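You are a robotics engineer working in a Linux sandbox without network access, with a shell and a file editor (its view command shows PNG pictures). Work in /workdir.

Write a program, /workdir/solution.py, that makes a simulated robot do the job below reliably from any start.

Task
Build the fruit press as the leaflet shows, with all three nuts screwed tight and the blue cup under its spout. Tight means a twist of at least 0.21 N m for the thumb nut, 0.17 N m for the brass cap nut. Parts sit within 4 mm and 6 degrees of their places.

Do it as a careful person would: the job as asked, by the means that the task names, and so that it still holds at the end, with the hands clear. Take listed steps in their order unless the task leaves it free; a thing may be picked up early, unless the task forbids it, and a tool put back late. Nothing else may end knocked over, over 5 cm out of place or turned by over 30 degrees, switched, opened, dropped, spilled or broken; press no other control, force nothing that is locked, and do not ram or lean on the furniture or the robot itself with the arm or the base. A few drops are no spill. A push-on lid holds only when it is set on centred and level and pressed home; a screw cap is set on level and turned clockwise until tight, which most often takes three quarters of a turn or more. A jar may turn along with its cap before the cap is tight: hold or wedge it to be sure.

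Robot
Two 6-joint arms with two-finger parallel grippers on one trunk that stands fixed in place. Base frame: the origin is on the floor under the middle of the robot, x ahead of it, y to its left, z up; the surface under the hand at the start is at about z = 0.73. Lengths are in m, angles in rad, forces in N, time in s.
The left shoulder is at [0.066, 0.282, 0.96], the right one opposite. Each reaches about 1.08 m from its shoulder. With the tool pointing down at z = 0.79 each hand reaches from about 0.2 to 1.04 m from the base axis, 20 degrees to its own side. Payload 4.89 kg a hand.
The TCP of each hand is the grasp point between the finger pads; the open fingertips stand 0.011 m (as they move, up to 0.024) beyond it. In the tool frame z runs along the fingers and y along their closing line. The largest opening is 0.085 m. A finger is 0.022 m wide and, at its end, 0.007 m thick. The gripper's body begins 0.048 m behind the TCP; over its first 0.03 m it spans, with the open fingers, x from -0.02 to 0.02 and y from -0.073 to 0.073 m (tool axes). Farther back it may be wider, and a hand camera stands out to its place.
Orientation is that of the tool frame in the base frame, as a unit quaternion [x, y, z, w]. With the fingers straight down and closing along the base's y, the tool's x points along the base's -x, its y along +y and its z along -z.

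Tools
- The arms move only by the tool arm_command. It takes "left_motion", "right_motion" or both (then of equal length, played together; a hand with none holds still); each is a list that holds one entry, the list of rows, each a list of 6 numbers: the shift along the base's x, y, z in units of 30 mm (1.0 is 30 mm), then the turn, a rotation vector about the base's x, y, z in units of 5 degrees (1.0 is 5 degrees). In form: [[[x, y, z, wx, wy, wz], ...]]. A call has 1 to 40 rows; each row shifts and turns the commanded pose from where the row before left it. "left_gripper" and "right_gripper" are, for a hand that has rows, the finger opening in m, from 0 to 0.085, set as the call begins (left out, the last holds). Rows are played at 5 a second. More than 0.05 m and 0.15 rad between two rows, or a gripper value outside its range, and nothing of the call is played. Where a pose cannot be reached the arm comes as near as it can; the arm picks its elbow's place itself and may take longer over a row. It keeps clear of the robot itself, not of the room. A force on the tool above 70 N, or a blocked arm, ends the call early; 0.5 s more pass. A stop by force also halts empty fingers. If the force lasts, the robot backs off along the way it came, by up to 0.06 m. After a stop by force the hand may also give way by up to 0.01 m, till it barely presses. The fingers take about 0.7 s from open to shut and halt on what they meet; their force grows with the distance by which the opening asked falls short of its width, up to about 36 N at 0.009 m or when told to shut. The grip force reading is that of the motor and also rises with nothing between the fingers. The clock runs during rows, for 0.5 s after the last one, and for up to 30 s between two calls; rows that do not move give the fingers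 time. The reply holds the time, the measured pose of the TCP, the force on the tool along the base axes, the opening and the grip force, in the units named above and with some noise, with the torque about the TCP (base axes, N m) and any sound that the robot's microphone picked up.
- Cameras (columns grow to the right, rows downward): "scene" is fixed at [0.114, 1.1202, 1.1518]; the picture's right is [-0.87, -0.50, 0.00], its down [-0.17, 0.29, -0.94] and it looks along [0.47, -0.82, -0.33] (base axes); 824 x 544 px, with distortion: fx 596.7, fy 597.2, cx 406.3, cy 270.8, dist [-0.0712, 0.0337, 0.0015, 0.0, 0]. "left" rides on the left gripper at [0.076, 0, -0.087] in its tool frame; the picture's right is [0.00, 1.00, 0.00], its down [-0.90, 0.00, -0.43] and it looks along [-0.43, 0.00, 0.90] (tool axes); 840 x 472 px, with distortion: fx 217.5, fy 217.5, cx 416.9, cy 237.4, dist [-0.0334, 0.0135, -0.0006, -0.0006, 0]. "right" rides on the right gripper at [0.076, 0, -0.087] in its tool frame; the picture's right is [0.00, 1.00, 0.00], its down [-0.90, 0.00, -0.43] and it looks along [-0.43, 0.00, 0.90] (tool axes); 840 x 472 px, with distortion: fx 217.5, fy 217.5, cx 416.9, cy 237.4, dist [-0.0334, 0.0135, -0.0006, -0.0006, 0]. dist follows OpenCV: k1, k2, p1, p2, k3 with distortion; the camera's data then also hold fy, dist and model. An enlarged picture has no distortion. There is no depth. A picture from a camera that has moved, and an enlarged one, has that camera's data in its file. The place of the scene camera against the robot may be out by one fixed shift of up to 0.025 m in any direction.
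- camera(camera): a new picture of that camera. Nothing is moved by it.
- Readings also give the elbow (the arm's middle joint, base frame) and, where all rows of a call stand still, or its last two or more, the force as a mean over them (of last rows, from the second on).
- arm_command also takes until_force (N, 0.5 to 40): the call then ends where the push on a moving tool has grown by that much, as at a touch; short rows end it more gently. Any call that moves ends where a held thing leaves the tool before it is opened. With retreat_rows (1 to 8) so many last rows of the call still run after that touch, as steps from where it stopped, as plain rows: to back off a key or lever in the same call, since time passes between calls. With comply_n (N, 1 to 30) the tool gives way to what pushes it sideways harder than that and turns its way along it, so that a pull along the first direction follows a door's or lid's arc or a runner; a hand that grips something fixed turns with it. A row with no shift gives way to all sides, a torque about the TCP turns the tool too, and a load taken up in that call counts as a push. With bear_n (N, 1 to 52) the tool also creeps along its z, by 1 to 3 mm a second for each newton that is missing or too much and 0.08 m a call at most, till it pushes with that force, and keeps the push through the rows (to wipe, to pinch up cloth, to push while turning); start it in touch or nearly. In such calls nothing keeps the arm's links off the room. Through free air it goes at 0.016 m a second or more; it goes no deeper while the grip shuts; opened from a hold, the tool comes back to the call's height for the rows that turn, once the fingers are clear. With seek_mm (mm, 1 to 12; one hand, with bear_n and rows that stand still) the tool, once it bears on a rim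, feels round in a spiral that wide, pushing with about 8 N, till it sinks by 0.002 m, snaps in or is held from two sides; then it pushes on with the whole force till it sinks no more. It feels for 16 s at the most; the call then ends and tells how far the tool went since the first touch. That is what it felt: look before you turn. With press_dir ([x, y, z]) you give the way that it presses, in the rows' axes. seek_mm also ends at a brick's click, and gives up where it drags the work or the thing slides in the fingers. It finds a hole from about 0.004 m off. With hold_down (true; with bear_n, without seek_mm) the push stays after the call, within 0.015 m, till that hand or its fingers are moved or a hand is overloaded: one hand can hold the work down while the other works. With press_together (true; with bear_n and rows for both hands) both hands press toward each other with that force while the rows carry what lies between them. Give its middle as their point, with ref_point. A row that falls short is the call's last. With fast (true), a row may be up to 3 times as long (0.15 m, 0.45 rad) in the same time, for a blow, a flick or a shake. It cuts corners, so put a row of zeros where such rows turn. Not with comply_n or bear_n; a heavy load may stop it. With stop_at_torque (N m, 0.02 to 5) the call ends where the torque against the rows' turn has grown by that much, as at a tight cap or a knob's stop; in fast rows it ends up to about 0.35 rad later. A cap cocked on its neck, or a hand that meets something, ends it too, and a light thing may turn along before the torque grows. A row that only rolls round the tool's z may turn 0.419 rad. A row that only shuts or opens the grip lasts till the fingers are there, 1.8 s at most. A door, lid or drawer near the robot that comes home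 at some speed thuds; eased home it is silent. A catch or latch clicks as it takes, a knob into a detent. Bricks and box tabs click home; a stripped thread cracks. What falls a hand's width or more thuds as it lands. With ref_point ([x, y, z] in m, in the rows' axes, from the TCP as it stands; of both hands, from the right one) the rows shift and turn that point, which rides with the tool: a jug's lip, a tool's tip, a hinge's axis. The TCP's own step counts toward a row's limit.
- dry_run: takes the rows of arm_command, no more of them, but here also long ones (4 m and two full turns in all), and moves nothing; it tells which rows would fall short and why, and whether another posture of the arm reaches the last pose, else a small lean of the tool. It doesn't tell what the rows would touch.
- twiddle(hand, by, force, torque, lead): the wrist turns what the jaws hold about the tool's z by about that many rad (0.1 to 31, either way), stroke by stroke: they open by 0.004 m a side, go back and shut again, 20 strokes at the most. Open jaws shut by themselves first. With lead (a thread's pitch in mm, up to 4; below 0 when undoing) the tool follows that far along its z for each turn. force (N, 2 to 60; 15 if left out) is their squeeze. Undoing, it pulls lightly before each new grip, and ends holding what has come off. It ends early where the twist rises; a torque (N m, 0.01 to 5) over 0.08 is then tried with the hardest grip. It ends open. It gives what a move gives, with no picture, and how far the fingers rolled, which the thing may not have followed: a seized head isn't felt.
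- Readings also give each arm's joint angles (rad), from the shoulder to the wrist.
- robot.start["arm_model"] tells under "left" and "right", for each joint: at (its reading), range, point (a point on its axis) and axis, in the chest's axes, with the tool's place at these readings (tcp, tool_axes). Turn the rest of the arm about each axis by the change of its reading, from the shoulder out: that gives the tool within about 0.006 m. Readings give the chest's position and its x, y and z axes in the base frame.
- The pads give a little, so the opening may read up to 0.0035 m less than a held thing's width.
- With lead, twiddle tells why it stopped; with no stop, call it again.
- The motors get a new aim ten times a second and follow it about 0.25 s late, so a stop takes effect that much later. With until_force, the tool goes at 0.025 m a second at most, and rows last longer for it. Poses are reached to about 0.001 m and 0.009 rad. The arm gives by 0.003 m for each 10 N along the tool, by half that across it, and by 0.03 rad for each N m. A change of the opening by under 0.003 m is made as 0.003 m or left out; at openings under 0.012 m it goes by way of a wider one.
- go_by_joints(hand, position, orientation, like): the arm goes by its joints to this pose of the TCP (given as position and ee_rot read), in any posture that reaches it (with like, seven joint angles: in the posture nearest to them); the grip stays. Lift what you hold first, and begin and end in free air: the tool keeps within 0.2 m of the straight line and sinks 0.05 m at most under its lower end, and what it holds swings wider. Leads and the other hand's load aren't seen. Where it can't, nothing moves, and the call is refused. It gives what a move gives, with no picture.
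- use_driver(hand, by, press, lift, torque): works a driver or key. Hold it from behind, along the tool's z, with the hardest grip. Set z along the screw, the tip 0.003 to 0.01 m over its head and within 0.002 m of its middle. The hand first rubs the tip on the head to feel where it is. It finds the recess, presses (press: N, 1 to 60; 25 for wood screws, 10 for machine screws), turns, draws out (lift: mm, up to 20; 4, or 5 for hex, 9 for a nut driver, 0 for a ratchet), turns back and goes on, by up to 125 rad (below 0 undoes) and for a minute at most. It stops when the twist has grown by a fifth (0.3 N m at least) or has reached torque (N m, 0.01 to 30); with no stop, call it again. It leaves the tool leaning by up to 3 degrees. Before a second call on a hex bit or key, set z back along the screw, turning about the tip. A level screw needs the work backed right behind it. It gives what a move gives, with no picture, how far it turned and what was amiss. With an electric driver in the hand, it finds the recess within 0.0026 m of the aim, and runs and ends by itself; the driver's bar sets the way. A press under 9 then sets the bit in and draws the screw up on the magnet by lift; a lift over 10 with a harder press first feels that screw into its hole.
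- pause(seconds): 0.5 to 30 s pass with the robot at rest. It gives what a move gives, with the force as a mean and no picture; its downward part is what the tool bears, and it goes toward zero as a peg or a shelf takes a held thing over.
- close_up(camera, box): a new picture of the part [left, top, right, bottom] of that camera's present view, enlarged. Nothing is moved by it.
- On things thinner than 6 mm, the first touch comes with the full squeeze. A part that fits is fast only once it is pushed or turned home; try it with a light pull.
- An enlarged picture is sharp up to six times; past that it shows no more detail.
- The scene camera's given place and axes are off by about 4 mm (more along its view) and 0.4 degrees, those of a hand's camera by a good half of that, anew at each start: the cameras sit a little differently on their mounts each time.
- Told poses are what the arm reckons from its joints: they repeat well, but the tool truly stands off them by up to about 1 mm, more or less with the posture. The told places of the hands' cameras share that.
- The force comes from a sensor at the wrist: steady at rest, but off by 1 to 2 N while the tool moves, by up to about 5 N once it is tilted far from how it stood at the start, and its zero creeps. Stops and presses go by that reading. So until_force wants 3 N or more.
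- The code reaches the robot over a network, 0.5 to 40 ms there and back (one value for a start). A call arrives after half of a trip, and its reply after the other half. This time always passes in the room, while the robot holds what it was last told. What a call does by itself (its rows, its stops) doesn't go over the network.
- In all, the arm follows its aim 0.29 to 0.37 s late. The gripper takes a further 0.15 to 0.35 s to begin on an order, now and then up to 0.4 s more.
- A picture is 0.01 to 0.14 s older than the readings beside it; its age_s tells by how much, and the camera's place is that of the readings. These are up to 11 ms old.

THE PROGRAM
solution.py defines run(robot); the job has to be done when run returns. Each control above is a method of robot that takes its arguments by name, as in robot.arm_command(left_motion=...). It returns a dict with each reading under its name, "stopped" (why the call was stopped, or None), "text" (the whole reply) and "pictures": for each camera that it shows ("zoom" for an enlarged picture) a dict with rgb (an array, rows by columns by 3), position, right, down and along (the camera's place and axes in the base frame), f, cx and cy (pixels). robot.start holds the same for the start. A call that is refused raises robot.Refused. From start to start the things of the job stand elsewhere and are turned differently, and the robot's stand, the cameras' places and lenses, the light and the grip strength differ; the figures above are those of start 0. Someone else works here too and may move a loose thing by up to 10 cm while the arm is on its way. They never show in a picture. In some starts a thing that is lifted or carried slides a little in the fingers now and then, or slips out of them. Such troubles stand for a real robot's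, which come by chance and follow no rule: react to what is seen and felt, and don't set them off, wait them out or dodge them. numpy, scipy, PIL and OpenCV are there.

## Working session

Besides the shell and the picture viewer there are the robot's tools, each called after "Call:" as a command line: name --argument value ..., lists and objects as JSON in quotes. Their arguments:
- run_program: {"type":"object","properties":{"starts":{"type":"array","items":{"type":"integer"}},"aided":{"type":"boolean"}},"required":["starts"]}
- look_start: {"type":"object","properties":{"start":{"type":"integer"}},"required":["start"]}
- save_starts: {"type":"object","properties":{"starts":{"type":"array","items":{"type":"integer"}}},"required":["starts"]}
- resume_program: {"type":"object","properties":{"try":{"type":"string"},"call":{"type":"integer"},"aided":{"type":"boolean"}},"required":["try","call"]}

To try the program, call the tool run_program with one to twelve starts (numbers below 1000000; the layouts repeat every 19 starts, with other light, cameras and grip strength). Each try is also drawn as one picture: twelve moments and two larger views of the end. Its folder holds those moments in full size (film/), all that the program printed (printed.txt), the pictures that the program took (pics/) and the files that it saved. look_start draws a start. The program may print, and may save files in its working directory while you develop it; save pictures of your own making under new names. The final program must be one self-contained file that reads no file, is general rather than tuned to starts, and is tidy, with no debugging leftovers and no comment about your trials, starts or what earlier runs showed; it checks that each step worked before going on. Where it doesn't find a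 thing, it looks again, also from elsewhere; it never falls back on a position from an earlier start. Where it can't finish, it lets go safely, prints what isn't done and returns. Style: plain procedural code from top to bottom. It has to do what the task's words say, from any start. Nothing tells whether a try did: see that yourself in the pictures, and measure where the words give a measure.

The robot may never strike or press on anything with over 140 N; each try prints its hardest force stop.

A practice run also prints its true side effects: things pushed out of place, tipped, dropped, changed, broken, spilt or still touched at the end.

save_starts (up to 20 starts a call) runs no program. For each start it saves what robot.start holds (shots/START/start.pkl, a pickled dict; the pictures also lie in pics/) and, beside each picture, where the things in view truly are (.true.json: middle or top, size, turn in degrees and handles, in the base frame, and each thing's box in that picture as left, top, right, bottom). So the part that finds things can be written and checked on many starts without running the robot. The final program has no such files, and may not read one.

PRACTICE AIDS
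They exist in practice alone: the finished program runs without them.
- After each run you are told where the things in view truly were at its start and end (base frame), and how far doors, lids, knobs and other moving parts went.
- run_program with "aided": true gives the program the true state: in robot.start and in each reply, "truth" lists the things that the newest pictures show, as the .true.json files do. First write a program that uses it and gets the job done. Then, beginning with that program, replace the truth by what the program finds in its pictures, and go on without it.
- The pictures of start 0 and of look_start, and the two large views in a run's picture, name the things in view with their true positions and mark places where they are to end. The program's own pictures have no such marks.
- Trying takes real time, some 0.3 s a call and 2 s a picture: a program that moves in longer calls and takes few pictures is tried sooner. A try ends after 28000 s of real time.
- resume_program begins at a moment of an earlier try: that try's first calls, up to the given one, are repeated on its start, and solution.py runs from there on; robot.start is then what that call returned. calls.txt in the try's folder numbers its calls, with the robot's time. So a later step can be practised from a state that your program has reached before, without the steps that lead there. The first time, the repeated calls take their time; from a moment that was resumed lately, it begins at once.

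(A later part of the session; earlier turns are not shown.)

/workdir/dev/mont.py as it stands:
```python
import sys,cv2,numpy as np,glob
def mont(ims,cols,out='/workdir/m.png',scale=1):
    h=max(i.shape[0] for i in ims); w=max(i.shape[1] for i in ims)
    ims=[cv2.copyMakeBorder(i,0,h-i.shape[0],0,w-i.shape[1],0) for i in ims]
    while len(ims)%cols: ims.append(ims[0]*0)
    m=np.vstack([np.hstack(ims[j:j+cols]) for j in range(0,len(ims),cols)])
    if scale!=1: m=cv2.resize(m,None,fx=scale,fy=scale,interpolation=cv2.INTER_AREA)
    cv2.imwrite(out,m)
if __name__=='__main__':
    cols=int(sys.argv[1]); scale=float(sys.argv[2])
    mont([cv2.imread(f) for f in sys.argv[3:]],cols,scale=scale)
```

View /workdir/runs/067_start127/film.png

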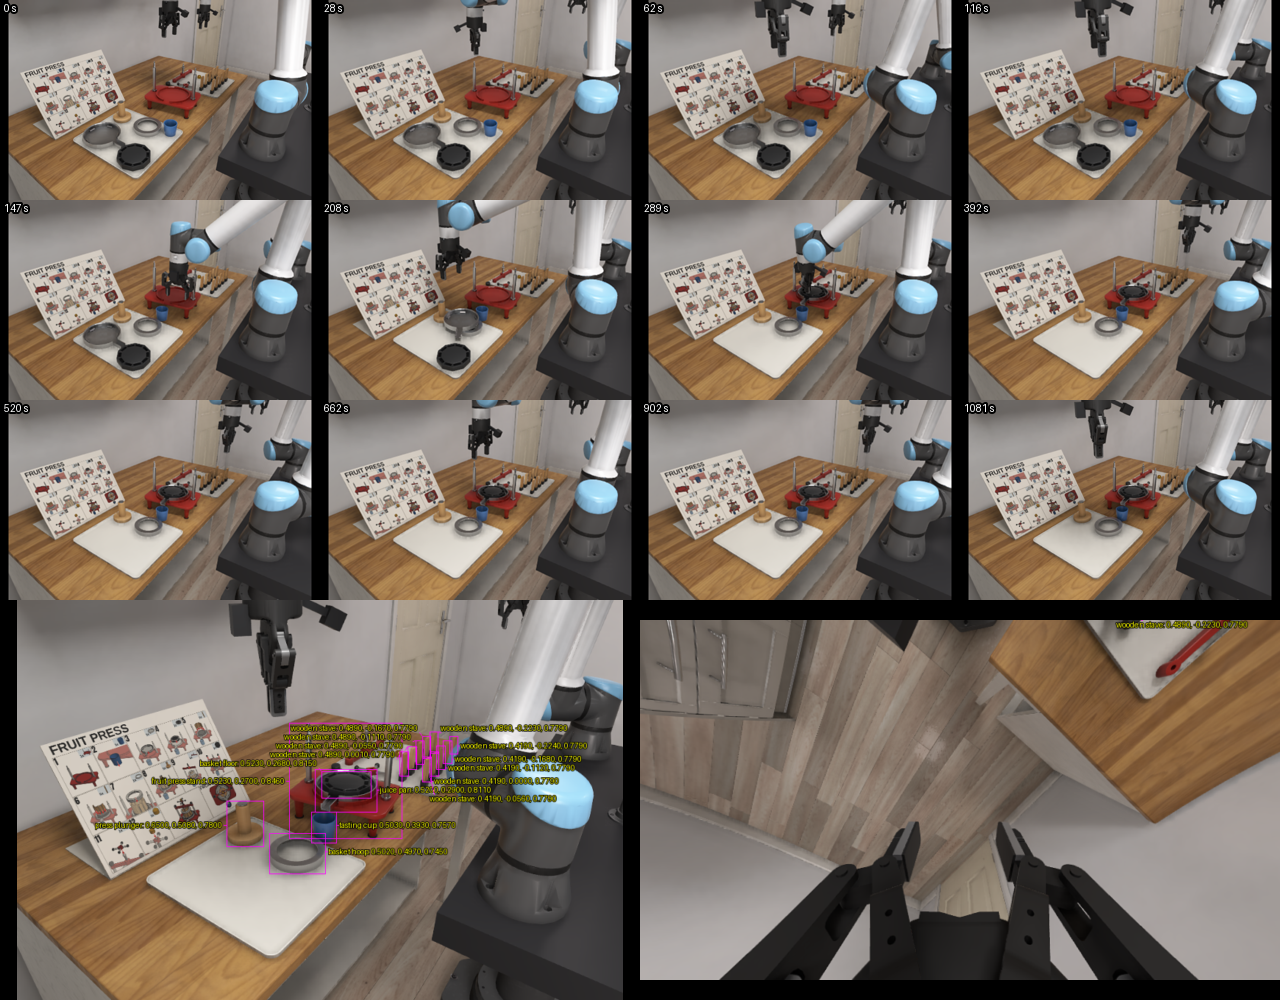

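```bash
cd /workdir; cmp solution.py dev/solution_clean_v8.py && echo same; ls runs | tail -30; ls runs/067_start127 | head; ls runs/067_start127/pics | sed -n '1,400p' | tr '\n' ' ' | cut -c1-3000; cat runs/067_start127/printed.txt
```

```text
same
060_start112
061_start63
062_start63
063_start63
064_start63
065_start115
065_start116
065_start117
065_start118
065_start119
065_start120
065_start121
065_start122
065_start123
065_start124
065_start125
065_start126
066_start125
067_start127
067_start128
067_start129
067_start130
067_start131
067_start132
067_start133
067_start134
067_start135
067_start136
067_start137
067_start138
calls.txt
film
film.png
pics
printed.txt
solution.py
000_left.json 000_left.png 000_right.json 000_right.png 000_scene.json 000_scene.png 012_zoom.json 012_zoom.png 013_zoom.json 013_zoom.png 015_zoom.json 015_zoom.png 016_zoom.json 016_zoom.png 019_zoom.json 019_zoom.png 020_zoom.json 020_zoom.png 022_zoom.json 022_zoom.png 023_zoom.json 023_zoom.png 026_zoom.json 026_zoom.png 027_zoom.json 027_zoom.png 031_zoom.json 031_zoom.png 033_zoom.json 033_zoom.png 038_zoom.json 038_zoom.png 042_zoom.json 042_zoom.png 043_zoom.json 043_zoom.png 046_zoom.json 046_zoom.png 047_zoom.json 047_zoom.png 050_zoom.json 050_zoom.png 051_zoom.json 051_zoom.png 053_zoom.json 053_zoom.png 054_zoom.json 054_zoom.png 058_zoom.json 058_zoom.png 062_zoom.json 062_zoom.png 064_zoom.json 064_zoom.png 071_zoom.json 071_zoom.png 078_zoom.json 078_zoom.png 081_zoom.json 081_zoom.png 084_zoom.json 084_zoom.png 087_zoom.json 087_zoom.png 096_zoom.json 096_zoom.png 098_zoom.json 098_zoom.png 101_zoom.json 101_zoom.png 104_zoom.json 104_zoom.png 106_zoom.json 106_zoom.png 108_zoom.json 108_zoom.png 112_zoom.json 112_zoom.png 114_zoom.json 114_zoom.png 121_zoom.json 121_zoom.png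 122_zoom.json 122_zoom.png 123_zoom.json 123_zoom.png 129_zoom.json 129_zoom.png 132_zoom.json 132_zoom.png 135_zoom.json 135_zoom.png 137_zoom.json 137_zoom.png 144_zoom.json 144_zoom.png 145_zoom.json 145_zoom.png 146_zoom.json 146_zoom.png 153_zoom.json 153_zoom.png 155_zoom.json 155_zoom.png 158_zoom.json 158_zoom.png 160_zoom.json 160_zoom.png 162_zoom.json 162_zoom.png 165_zoom.json 165_zoom.png 167_zoom.json 167_zoom.png 169_zoom.json 169_zoom.png 172_zoom.json 172_zoom.png 174_zoom.json 174_zoom.png 176_zoom.json 176_zoom.png 179_zoom.json 179_zoom.png 181_zoom.json 181_zoom.png 183_zoom.json 183_zoom.png 185_zoom.json 185_zoom.png 187_zoom.json 187_zoom.png 189_zoom.json 189_zoom.png 193_zoom.json 193_zoom.png 195_zoom.json 195_zoom.png 198_zoom.json 198_zoom.png 200_zoom.json 200_zoom.png 202_zoom.json 202_zoom.png 205_zoom.json 205_zoom.png 207_zoom.json 207_zoom.png 209_zoom.json 209_zoom.png 211_zoom.json 211_zoom.png 214_zoom.json 214_zoom.png 216_zoom.json 216_zoom.png 218_zoom.json 218_zoom.png 220_zoom.json 220_zoom.png 222_zoom.json 222_zoom.png 225_zoom.json 225_zoom.png 227_zoom.json 227_zoom.png 229_zoom.json 229_zoom.png 231_zoom.json 231_zoom.png 233_zoom.json 233_zoom.png 235_zoom.json 235_zoom.png 239_zoom.json 239_zoom.png 241_zoom.json 241_zoom.png 244_zoom.json 244_zoom.png 246_zoom.json 246_zoom.png 248_zoom.json 248_zoom.png 251_zoom.json 251_zoom.png 253_zoom.json 253_zoom.png 255_zoom.json 255_zoom.png 257_zoom.json 257_zoom.png 259_zoom.json 259_zoom.png 261_zoom.json 261_zoom.png 264_zoom.json 264_zoom.png 266_zoom.json 266_zoom.png 268_zoom.json 268_zoom.png 270_zoom.json 270_zoom.png 272_zoom.json 272_zoom.png 274_zoom.json 274_zoom.png 277_zoom.json 277_zoom.png 279_zoom.json 279_zoom.png 281_zoom.json 281_zoom.png 284_zoom.json 284_zoom.png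 286_zoom.json 286_zoom.png 289_zoom.json 289_zoom.png 292_zoom.json 292_zoom.png
Setback: the pan is not in the fingers any more.
Setback: the floor is not where it should be.
Setback: the floor is not where it should be.
Setback: the floor is not where it should be.
Setback: the floor is not where it should be.
Setback: the fingers did not get round the floor.
Setback: the floor is not where it should be.
Setback: the floor is not where it should be.
Setback: the floor is not where it should be.
Setback: the fingers did not get round the floor.
Not done: fitting the floor, fitting the stave, fitting the stave, fitting the stave, fitting the stave, fitting the stave, fitting the stave, fitting the stave, fitting the stave, fitting the stave, fitting the stave, checking the staves, fitting the hoop, checking the staves, fitting the plunger, checking the hoop, fitting the crossbar, fitting the thumb nut, fitting the thumb nut, fitting the handwheel, fitting the cap nut, checking the cup
```

```bash
cd /workdir; cat src/55_handle.py
```

```text
# ---------------------------------------------------------------- taking parts and setting them down

# kind: the grip's offset along the part's y, the fingertips' height, the opening, the width (mm), the turn (degrees)
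GRIPS = {
    "stand": (82, 71.5, 26, 8.3, 0),
    "cup": (0, 36, 76, 57, 0),
    "pan": (75.4, 5.5, 16, 5.7, 0),
    "floor": (-57.6, 15.2, 11, 5.7, 0),
    "stave": (0, 66, 22, 9, 0),
    "hoop": (0, 19.5, 69, 85, 0),
    "plunger": (0, 68, 48, 32, 0),
    "crossbar": (0, 74, 26, 10.6, 45),
    "thumb nut": (0, 6, 44, 29.8, 0),
    "handwheel": (0, 3.5, 46, 34.7, 45),
    "cap nut": (0, 4, 39, 24.8, 0),
}
# kind: the height (mm) on its axis at which a fallen part is taken, and the opening and width for closing along its x
ACROSS = {"cup": (44, 76, 57), "stave": (76, 34, 24), "plunger": (62, 48, 32), "crossbar": (43, 34, 14.4),
          "thumb nut": (13.5, 44, 29.8), "cap nut": (8.5, 39, 24.8)}
STOPS_ABOVE = {"pan": 0.005, "stave": 0.004, "hoop": 0.012, "thumb nut": 0.007, "handwheel": 0.001, "cap nut": 0.005}
HOOP_RISE = 0.0037  # the fingertips draw back as they spread, and take the hoop along
NEARLY = 3.5  # up to this misfit a part is corrected where it is
THREADS = {"thumb nut": (1.25, 0.30), "cap nut": (1.0, 0.25)}  # pitch (mm) and tightening torque (N m)


def widths_of(name, grip=DOWN):
    """The opening for reaching round the part, and its width in the grip."""
    kind = kind_of(name)
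    if kind == "stave" and grip[2, 2] > -0.95:
        return np.ptp(STAVE @ grip[:3, 1]) / 1000 + np.array([0.007, 0])
    return np.divide(ACROSS[kind][1:] if kind in ACROSS and abs(grip[0, 1]) > 0.9 else GRIPS[kind][2:4], 1000)


def grips_of(name):
    """The tool's poses for the grip, in the part's frame.

    The pan is taken between two of its lugs. A finger gets only 6 mm into a slot of the floor; leaning outward puts
    the other one lower on the wall, by as much as lets the squeeze balance the floor's weight. The hoop hangs level on
    the backs of the fingers, spread inside it. The crossbar is taken by the square on its screw. On flat faces the
    hand may slant, to add to its reach or to keep off a post."""
    y, tip, _, width, turn = GRIPS[kind_of(name)]
    lean = np.clip((165 / STATE["squeeze"] - 3) / 17, 0.07, 0.24) if name == "floor" else 0
    slants = {"crossbar": (0, 0.26, -0.26), "stave": (0, 0.2, -0.2)}.get(kind_of(name), (0,))
    return [at(degrees=bearing) @ at(0, y, tip - 14.5 * lean) @ twist((0, 0, 0, lean, 0, 0))
            @ at(0, 0, 11 * abs(slant), turn + flip) @ twist((0, 0, 0, 0, slant, 0))
            @ at(z=1000 * fingertip(width / 1000)) @ DOWN
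            for bearing in {"pan": (-36, 36), "crossbar": (0, 90)}.get(name, (0,))
            for flip in (0, 180) for slant in slants]


def cross_grip(name, inset, turn, height, slant, side, flip):
    """A grip that is slanted against the part's axis, which passes by inset (mm) inside a corner of the pads."""
    grip = at(z=height, degrees=turn) @ twist((0, 0, 0, 0, np.radians(slant), 0))
    return grip @ at(side * (11 - inset), 0, 1000 * fingertip(widths_of(name, grip @ DOWN)[1]) - inset, flip) @ DOWN


def cross_grips(name):
    """Grips for a fallen part, the firmest first."""
    stave = kind_of(name) == "stave"
    slants = (45, 55, 35, 25, 65, 90, 115, 125, 135, 145, 155)
    return [cross_grip(name, *choice) for choice in product(
        (8, 5.5, 3.5, 2), (90, 0) if stave else (90,), [ACROSS[kind_of(name)][0]], slants, (1, -1), (0, 180))]


def odd_grips(name):
    """A scatter of grips for a stave in a tight place: anywhere along it, shallow, or askew to its faces."""
    dice = STATE["dice"]
    for _ in range(6000):
        turn, half_width, half_depth, play_in = ((0, 4.5, 12, 40), (90, 12, 4.5, 15))[dice.random() < 0.7]
        skew, slant, overlap = dice.triangular(-play_in, 0, play_in), dice.uniform(25, 155), dice.uniform(4, 9)
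        (c, c_slant), (s, s_slant) = np.abs([f(np.radians([skew, slant])) for f in (np.cos, np.sin)])
        inset = (overlap - half_depth * c + half_width * s) / (c_slant + s_slant)
        yield cross_grip(name, inset, turn + skew, dice.uniform(44, 83), slant, dice.choice((1, -1)),
                         dice.choice((0, 180)))


def equal_turns(name):
    return turns(1 if name == "stand" else model_of(name)["symmetry"] or 24)


def equal_poses(name, T):
    return [T @ turn for turn in equal_turns(name)]


def hover_height(name):
    """How far above its grip the hand waits while it looks."""
    return model_of(name)["corners"][:, 2].max() - GRIPS[kind_of(name)][1] / 1000 + 0.022


def raised(T):
    return bool(T[2, 3] > STATE["table"] + 0.05)


def fallen(name):
    return kind_of(name) in ACROSS and tilt_of(WORLD[name]) > 0.5


def places_of(name):
    return [WORLD[support] @ place for kind, support, place, _, _ in leaflet_steps()
            if kind == kind_of(name) and support in WORLD]


def in_press(name, T):
    """Whether the pose is at or just over one of the part's places in the press."""
    return raised(T) and tilt_of(T) < 0.3 and any(
        apart(T, place) < 0.012 and T[2, 3] < place[2, 3] + 0.04 for place in places_of(name))


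def grip_pose(name, T, grip):
    """The tool's pose for the grip; on the pan, a finger meets the stand's ring before the pan is down."""
    return shifted(T @ grip, dz=0.005 * (name == "pan" and in_press(name, T)))


def backed(goal, T, distance):
    """The tool's pose on its way in to the goal; to a tilted part at T it goes along the part or between the pads."""
    up = np.array([0, 0, 1.0])
    if tilt_of(T) > 0.06:
        up = T[:3, 2] if goal[:3, 2] @ T[:3, 2] < -0.95 else up - goal[2, 1] * goal[:3, 1]
    return shifted(goal, *distance * up / norm(up))


def ranked(hand, name, poses, grip, lift):
    """(cost, index) of the part's poses at which this grip has room, the easiest first."""
    wide, narrow = widths_of(name, grip)
    without = [name] + list(BUILT) * in_press(name, poses[0])
    options = []
    for k, pose in enumerate(poses):
        T, bottom = grip_pose(name, pose, grip), corners_of(name, pose)[:, 2].min()
        if T[2, 2] > -0.45 or apply(T, hand_points(round(narrow * 1000)))[:, 2].min() < bottom + 0.0007:
            continue
        if arm_points(hand, shifted(T, dz=lift), 0.01) is None:
            continue
        if headroom(hand, T, wide, height_map(STATE["margin"], *without)) < 0:
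            continue
        if tilt_of(pose) < 0.15 or headroom(hand, T, 0, height_map(0, *without)) > -0.002:
            tight = [headroom(hand, T, wide, height_map(margin, *without)) < 0 for margin in (0.005, 0.012)]
            lean, roll = posture(hand, T)
            stretched = arm_points(hand, shifted(T, dz=lift), 0.03) is None
            cost = abs(roll - STATE["roll"]) + 12 * norm(lean) + 3 * tight[0] + 1.5 * tight[1] + 4 * stretched
            options.append((cost, k))
    return sorted(options)


def plan(hand, name, start, goals, entry, grips=None):
    """The easiest way for this hand from start to one of the goals: (cost, pose, grip, the goal's index) or None."""
    sources = equal_poses(name, start)
    ways = []
    for grip in grips or grips_of(name):
        picks = ranked(hand, name, sources, grip, hover_height(name))
        places = ranked(hand, name, goals, grip, entry + 0.025) if picks else []
        ways += [(a + b, sources[i], grip, j) for a, i in picks[:2] for b, j in places[:2]]
    for cost, source, grip, j in sorted(ways, key=lambda way: way[0]):
        if route(hand, shifted(source @ grip, dz=0.03), shifted(goals[j] @ grip, dz=entry + 0.025),
                 widths_of(name, grip)[1], (name, inv(grip)), margins=(0.018,)):
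            return cost, source, grip, j
    return None


def viewpoints(hand, name, hover):
    """A pose beside the hover, if there is room for one, and the hover itself."""
    heights, width = height_map(0.015), widths_of(name)[0]
    for T in [shifted(hover @ frame((0, y, 0)), dz=dz) for dz in (0.05, 0.1, 0.15, 0.02) for y in (0.07, -0.07)]:
        if headroom(hand, T, width, heights) > 0.015 and arm_points(hand, T, 0.012) is not None:
            if route(hand, hover, T, width, margins=(0.018,)):
                return [T, hover]
    return [hover]


def refit(views, model, T, slack, others):
    """The fit from T or, if that is clearly better, from the likeliest pose near it; and its score."""
    close = fit(views, model, T, slack, NEAR, others)
    wide = fit(views, model, likeliest(views, model, T, nearby(model), others), slack, FAR, others)
    return wide if wide[1] > close[1] + 0.04 else close


def relocate(name, T):
    """Records a part's new pose, and takes along what is built on it."""
    move = T @ inv(WORLD[name])
    WORLD[name] = T
    for other, support in BUILT.items():
        if support == name and other != "cup":
            relocate(other, move @ WORLD[other])


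def lose(name):
    """Marks a part as one that has to be looked for anew."""
    LOST[name] = apply(WORLD.pop(name), model_of(name)["corners"].mean(0))[:2]


def measure(hand, name, T, stops):
    """Views the part, thought to be at T, from these stops, and records its pose; it is lost if it is not there."""
    model, others = model_of(name), scenery(name)
    views = []
    for stop in stops:
        if norm(stop - AIM[hand]) > 0.01:
            travel(hand, stop)
        views.append(look_at(hand, name, T))
    found, quality = refit(views, model, T, FREE, others)
    if raised(T) and quality < SURE:
        askew = tumble(views, model, T, others)
        found, quality = askew if askew[1] > quality + 0.08 else (found, quality)
    note("  measured", name, _mm(T, found), quality, "z", (found[2, 3] - STATE["table"]) * 1000)
    if tilt_of(found) * model["corners"][:, 0].max() < 0.001:
        level = fit(views, model, frame(found[:3, 3], yaw_of(found)), UPRIGHT, NEAR[1:], others)
        found, quality = level if level[1] > 0.8 * quality else (found, quality)
        note("  levelled", _mm(T, found), quality)
    keep("m" + name, views, [(model, found)], others)
    if quality < FOUND or score(views[-1:], model, found, others) < 0.8 * FOUND:
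        lose(name)
        raise Setback(f"the {kind_of(name)} is not where it should be")
    WORLD[name] = found
    return found


def grasp(hand, name, goal):
    """Goes down round the part to the tool pose goal, and takes hold of it."""
    T = WORLD[name]
    wide, narrow = widths_of(name, inv(T) @ goal)
    glide(hand, backed(goal, T, hover_height(name) - 0.017))
    deeper, pace = (0.001, 0.0012) if name == "floor" else (0.0, 0.004)
    glide(hand, backed(goal, T, -deeper), pace, until_force=4)
    note("  at grip", _mm(goal, tool(hand)))
    if tool(hand)[2, 3] > goal[2, 3] + 0.003:
        glide(hand, backed(goal, T, hover_height(name)))
        raise Setback(f"the fingers did not get round the {kind_of(name)}")
    set_fingers(hand, squeezed(name))
    if not (0.005 if kind_of(name) == "stave" else narrow - 0.0045) < opening(hand) < narrow + 0.0025:
        set_fingers(hand, wide)
        glide(hand, backed(goal, T, hover_height(name)), 0.01)
        raise Setback(f"the fingers did not close well on the {kind_of(name)}")
    offset = (inv(tool(hand)) @ goal)[:3, 3] * (1, 0, 1) - (0, 0, HOOP_RISE * (name == "hoop"))
    HELD[hand] = (name, frame(offset) @ inv(goal) @ WORLD.pop(name))


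def pick(hand, name, source, grip):
    """Looks at the part once more and takes hold of it."""
    take_turn(hand)
    stops = viewpoints(hand, name, backed(source @ grip, source, hover_height(name)))
    travel(hand, stops[0], widths_of(name, grip)[0])
    T = measure(hand, name, source, stops)
    if not ranked(hand, name, [T], grip, 0.02):
        raise Setback(f"the {kind_of(name)} needs another grip")
    if not raised(T) and tilt_of(T) < 0.1:
        HOME[name] = T
    grasp(hand, name, grip_pose(name, T, grip))


def measure_hold(hand):
    """Finds anew how the part sits in the fingers, where it may have slid or sagged."""
    name, hold = HELD[hand]
    model, before, others = model_of(name), tool(hand) @ hold, scenery()
    views = [look(hand, np.vstack([apply(shifted(before, dz=dz), model["corners"]) for dz in (0, -0.008)]))]
    pinch = inv(hold) @ frame((0, 0, 0.015))
    sag = 0.06 * (name in ("pan", "floor", "hoop"))
    slack = (0.001, 0.001, 0.003, sag, 0.05, 0.04 * (kind_of(name) != "stave"))
    slides = [pinch @ twist((0, 0, dz, rx, ry, 0)) @ inv(pinch) for dz in np.arange(-2, 13) * 0.001
              for rx in np.unique(np.arange(-7, 8) * sag / 2) for ry in np.arange(-4, 5) * 0.035]
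    fits = [fit(views, model, before, np.minimum(slack, [0.0005] * 3 + [0.005] * 3), NEAR[1:], others, pinch),
            fit(views, model, before, slack, NEAR, others, pinch),
            fit(views, model, likeliest(views, model, before, slides, others, 0.0007), slack, NEAR, others, pinch)]
    T, quality = fits[np.argmax([quality - doubt for (_, quality), doubt in zip(fits, (0, 0.04, 0.08))])]
    note("  hold", _mm(before, T), *[q for _, q in fits])
    if name == "hoop" and quality < FOUND:
        set_fingers(hand, widths_of(name)[0])
        raise dropped(hand)
    HELD[hand] = (name, inv(tool(hand)) @ T)
    keep("hold" + name, views, [(model, tool(hand) @ HELD[hand][1])], others)


def carry(hand, T):
    """Brings the held part to this pose and sees how it sits in the fingers there."""
    travel(hand, T @ inv(HELD[hand][1]))
    measure_hold(hand)


def lower(hand, T, entry):
    """Lowers the held part to the pose T till it bears; tells how far above T it has stopped."""
    name, hold = HELD[hand]
    goal = T @ inv(hold)
    mouth = WORLD["hoop"] if name == "plunger" and raised(T) else T
    for height in (entry + 0.012, entry + 0.004):
        if tool(hand)[2, 3] > goal[2, 3] + height:
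            glide(hand, shifted(goal, *(mouth - T)[:2, 3], height))
    glide(hand, shifted(goal, dz=-0.006), 0.003, until_force=10 if raised(T) else 4)
    note("  down", _mm(goal, tool(hand)))
    return tool(hand)[2, 3] - goal[2, 3]


def let_go(hand):
    name, hold = HELD.pop(hand)
    WORLD[name] = tool(hand) @ hold
    set_fingers(hand, widths_of(name, inv(hold))[0])
    rise(hand, hover_height(name), 0.01)


def sight_support(hand, support, place):
    """Finds anew where the support is, while the held part hangs over its place on it."""
    name, hold = HELD[hand]
    corners = model_of(name)["corners"]
    foot = apply(WORLD[support] @ place, corners[corners[:, 2] < 0.025])
    views = [look_at(hand, support, WORLD[support]),
             look(hand, np.vstack([foot + offset for offset in rod(0.02, -0.01, 0.01, sides=4)]))]
    model, others = model_of(support), scenery(support) + [(model_of(name), tool(hand) @ hold)]
    T, quality = refit(views, model, WORLD[support], (0.002, 0.002, 0, 0, 0, 0.01), others)
    note("  support", support, _mm(WORLD[support], T), quality)
    keep("set" + name, views, [(model, T), others[-1]], others[:-1])
    if quality < 0.8 * FOUND:
        raise Setback(f"the {support} is not where it should be")
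    relocate(support, T)


def set_on(hand, support, place, entry):
    """Lowers the held part to its place, which is given in the support's frame."""
    name = HELD[hand][0]
    for x, y in ((0, 0), (0, 0), (1, 0), (-1, 0), (0, 1), (0, -1)):
        carry(hand, shifted(WORLD[support] @ place, dz=entry + 0.025))
        if name != "cup":
            sight_support(hand, support, place)
        if lower(hand, WORLD[support] @ place @ at(x, y), entry) < STOPS_ABOVE.get(kind_of(name), 0) + 0.0025:
            return
    raise Setback(f"the {kind_of(name)} does not go down to its place")


def misfit(name, T, goal):
    """How far the part is off, as a share of what the task allows; a raised edge counts as well."""
    corners = model_of(name)["corners"]
    middle = (0, 0, corners[:, 2].max() / 2)
    lifted = (apply(T, corners) - apply(frame(goal[:3, 3], yaw_of(T)), corners))[:, 2].max()
    angle = norm(turn_between(T, goal)) if model_of(name)["symmetry"] else tilt_of(T)
    return max(norm(apply(T, middle) - apply(goal, middle)) / 0.004, angle / np.radians(6), lifted / 0.005)


def regrip(hand, name):
    """Takes a part that is nearly in place again, by its highest side; returns the turn by which it then counts."""
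    T = WORLD[name]
    ways = [(cost - 1000 * (T @ turn @ grip)[2, 3], turn, grip) for grip in grips_of(name)
            for cost, k in ranked(hand, name, equal_poses(name, T), grip, 0.03)
            for turn in [equal_turns(name)[k]]]
    if not ways:
        raise Setback(f"the {kind_of(name)} cannot be taken again")
    _, turn, grip = min(ways, key=lambda way: way[0])
    target = grip_pose(name, T @ turn, grip)
    WORLD[name] = T @ turn
    travel(hand, shifted(target, dz=hover_height(name)), widths_of(name)[0])
    grasp(hand, name, target)
    return turn


def nudge(hand, name, goal):
    """Sets a part right that is nearly in place."""
    yaw = yaw_of(goal if model_of(name)["symmetry"] else WORLD[name])
    turn = regrip(hand, name)
    goal = frame(goal[:3, 3], yaw) @ turn
    rise(hand, 0.002)
    glide(hand, shifted(goal @ inv(HELD[hand][1]), dz=0.002), 0.003, until_force=10)
    lower(hand, goal, 0.01)
    let_go(hand)
    WORLD[name] = WORLD[name] @ inv(turn)


def settle(hand, name, goal):
    """Looks how the part has come to rest, and corrects it until it sits well within what is allowed."""
    for allowed in (0.55, 0.6, 0.7, 0.8, 0.9):
        error = misfit(name, measure(hand, name, goal, viewpoints(hand, name, AIM[hand])[::-1]), goal)
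        note("  misfit", name, error)
        if error < allowed:
            WORLD[name] = frame(np.r_[WORLD[name][:2, 3], goal[2, 3]], yaw_of(WORLD[name]))
            return
        if error > NEARLY or allowed == 0.9:
            break
        nudge(hand, name, goal)
    raise Setback(f"the {kind_of(name)} has not come to rest in its place")


def twiddle(hand, pitch, torque):
    """Turns a nut on, or off with a pitch below 0, until something stops it; returns what did."""
    for _ in range(5):
        stopped = call("twiddle", hand=hand, by=31 * np.sign(pitch), force=25, torque=torque, lead=pitch)["stopped"]
        AIM[hand] = tool(hand)
        if stopped:
            break
    return stopped or ""


def screw(hand, name, goal):
    """Turns the held nut down until it is tight on its seat; one that binds on the way is taken off again."""
    _, hold = HELD.pop(hand)
    pitch, torque = THREADS[kind_of(name)]
    for _ in range(3):
        tight = "torque asked" in twiddle(hand, pitch, torque)
        HELD[hand] = (name, hold)
        let_go(hand)
        T = measure(hand, name, WORLD[name], viewpoints(hand, name, AIM[hand])[::-1])
        note("  nut", tight, _mm(goal, T))
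        seated = apart(T, goal) < 0.003 and T[2, 3] < goal[2, 3] + 0.002
        if tight and seated:
            return
        if apart(T, goal) > 0.003:
            break
        regrip(hand, name)
        _, hold = HELD.pop(hand)
        if tight:
            twiddle(hand, -pitch, 2 * torque)
            HELD[hand] = (name, hold)
            break
    raise Setback(f"the {kind_of(name)} has not come down tight on its seat")
```

```bash
cd /workdir; python dev/mont.py 3 0.7 runs/067_start127/pics/{135,137,144,145,146,153,155,158,160}_zoom.png; sed -n 130,175p runs/067_start127/calls.txt | cut -c1-200
```

```text
130 294.1 s arm_command
131 296.1 s arm_command
132 296.1 s close_up
133 298.2 s arm_command
134 298.3 s close_up
135 301.0 s arm_command
136 301.0 s close_up
137 323.9 s arm_command
138 323.9 s close_up
139 326.0 s arm_command
140 326.0 s close_up
141 328.7 s arm_command
142 328.7 s close_up
143 344.1 s arm_command
144 344.1 s close_up
145 346.2 s arm_command
146 346.2 s close_up
147 348.9 s arm_command
148 349.0 s close_up
149 363.0 s arm_command
150 363.0 s close_up
151 365.1 s arm_command
152 365.1 s close_up
153 367.8 s arm_command
154 367.9 s close_up
155 371.9 s arm_command
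156 371.9 s close_up
157 374.0 s arm_command
158 374.1 s close_up
159 376.8 s arm_command
160 376.8 s close_up
161 392.5 s arm_command
162 396.4 s arm_command
163 396.4 s close_up
164 398.3 s arm_command
165 398.4 s close_up
166 401.6 s arm_command
167 403.7 s arm_command
168 403.7 s close_up
169 405.8 s arm_command
170 405.8 s close_up
171 408.6 s arm_command
172 408.6 s close_up
173 430.8 s arm_command
174 430.8 s close_up
175 432.9 s arm_command
```

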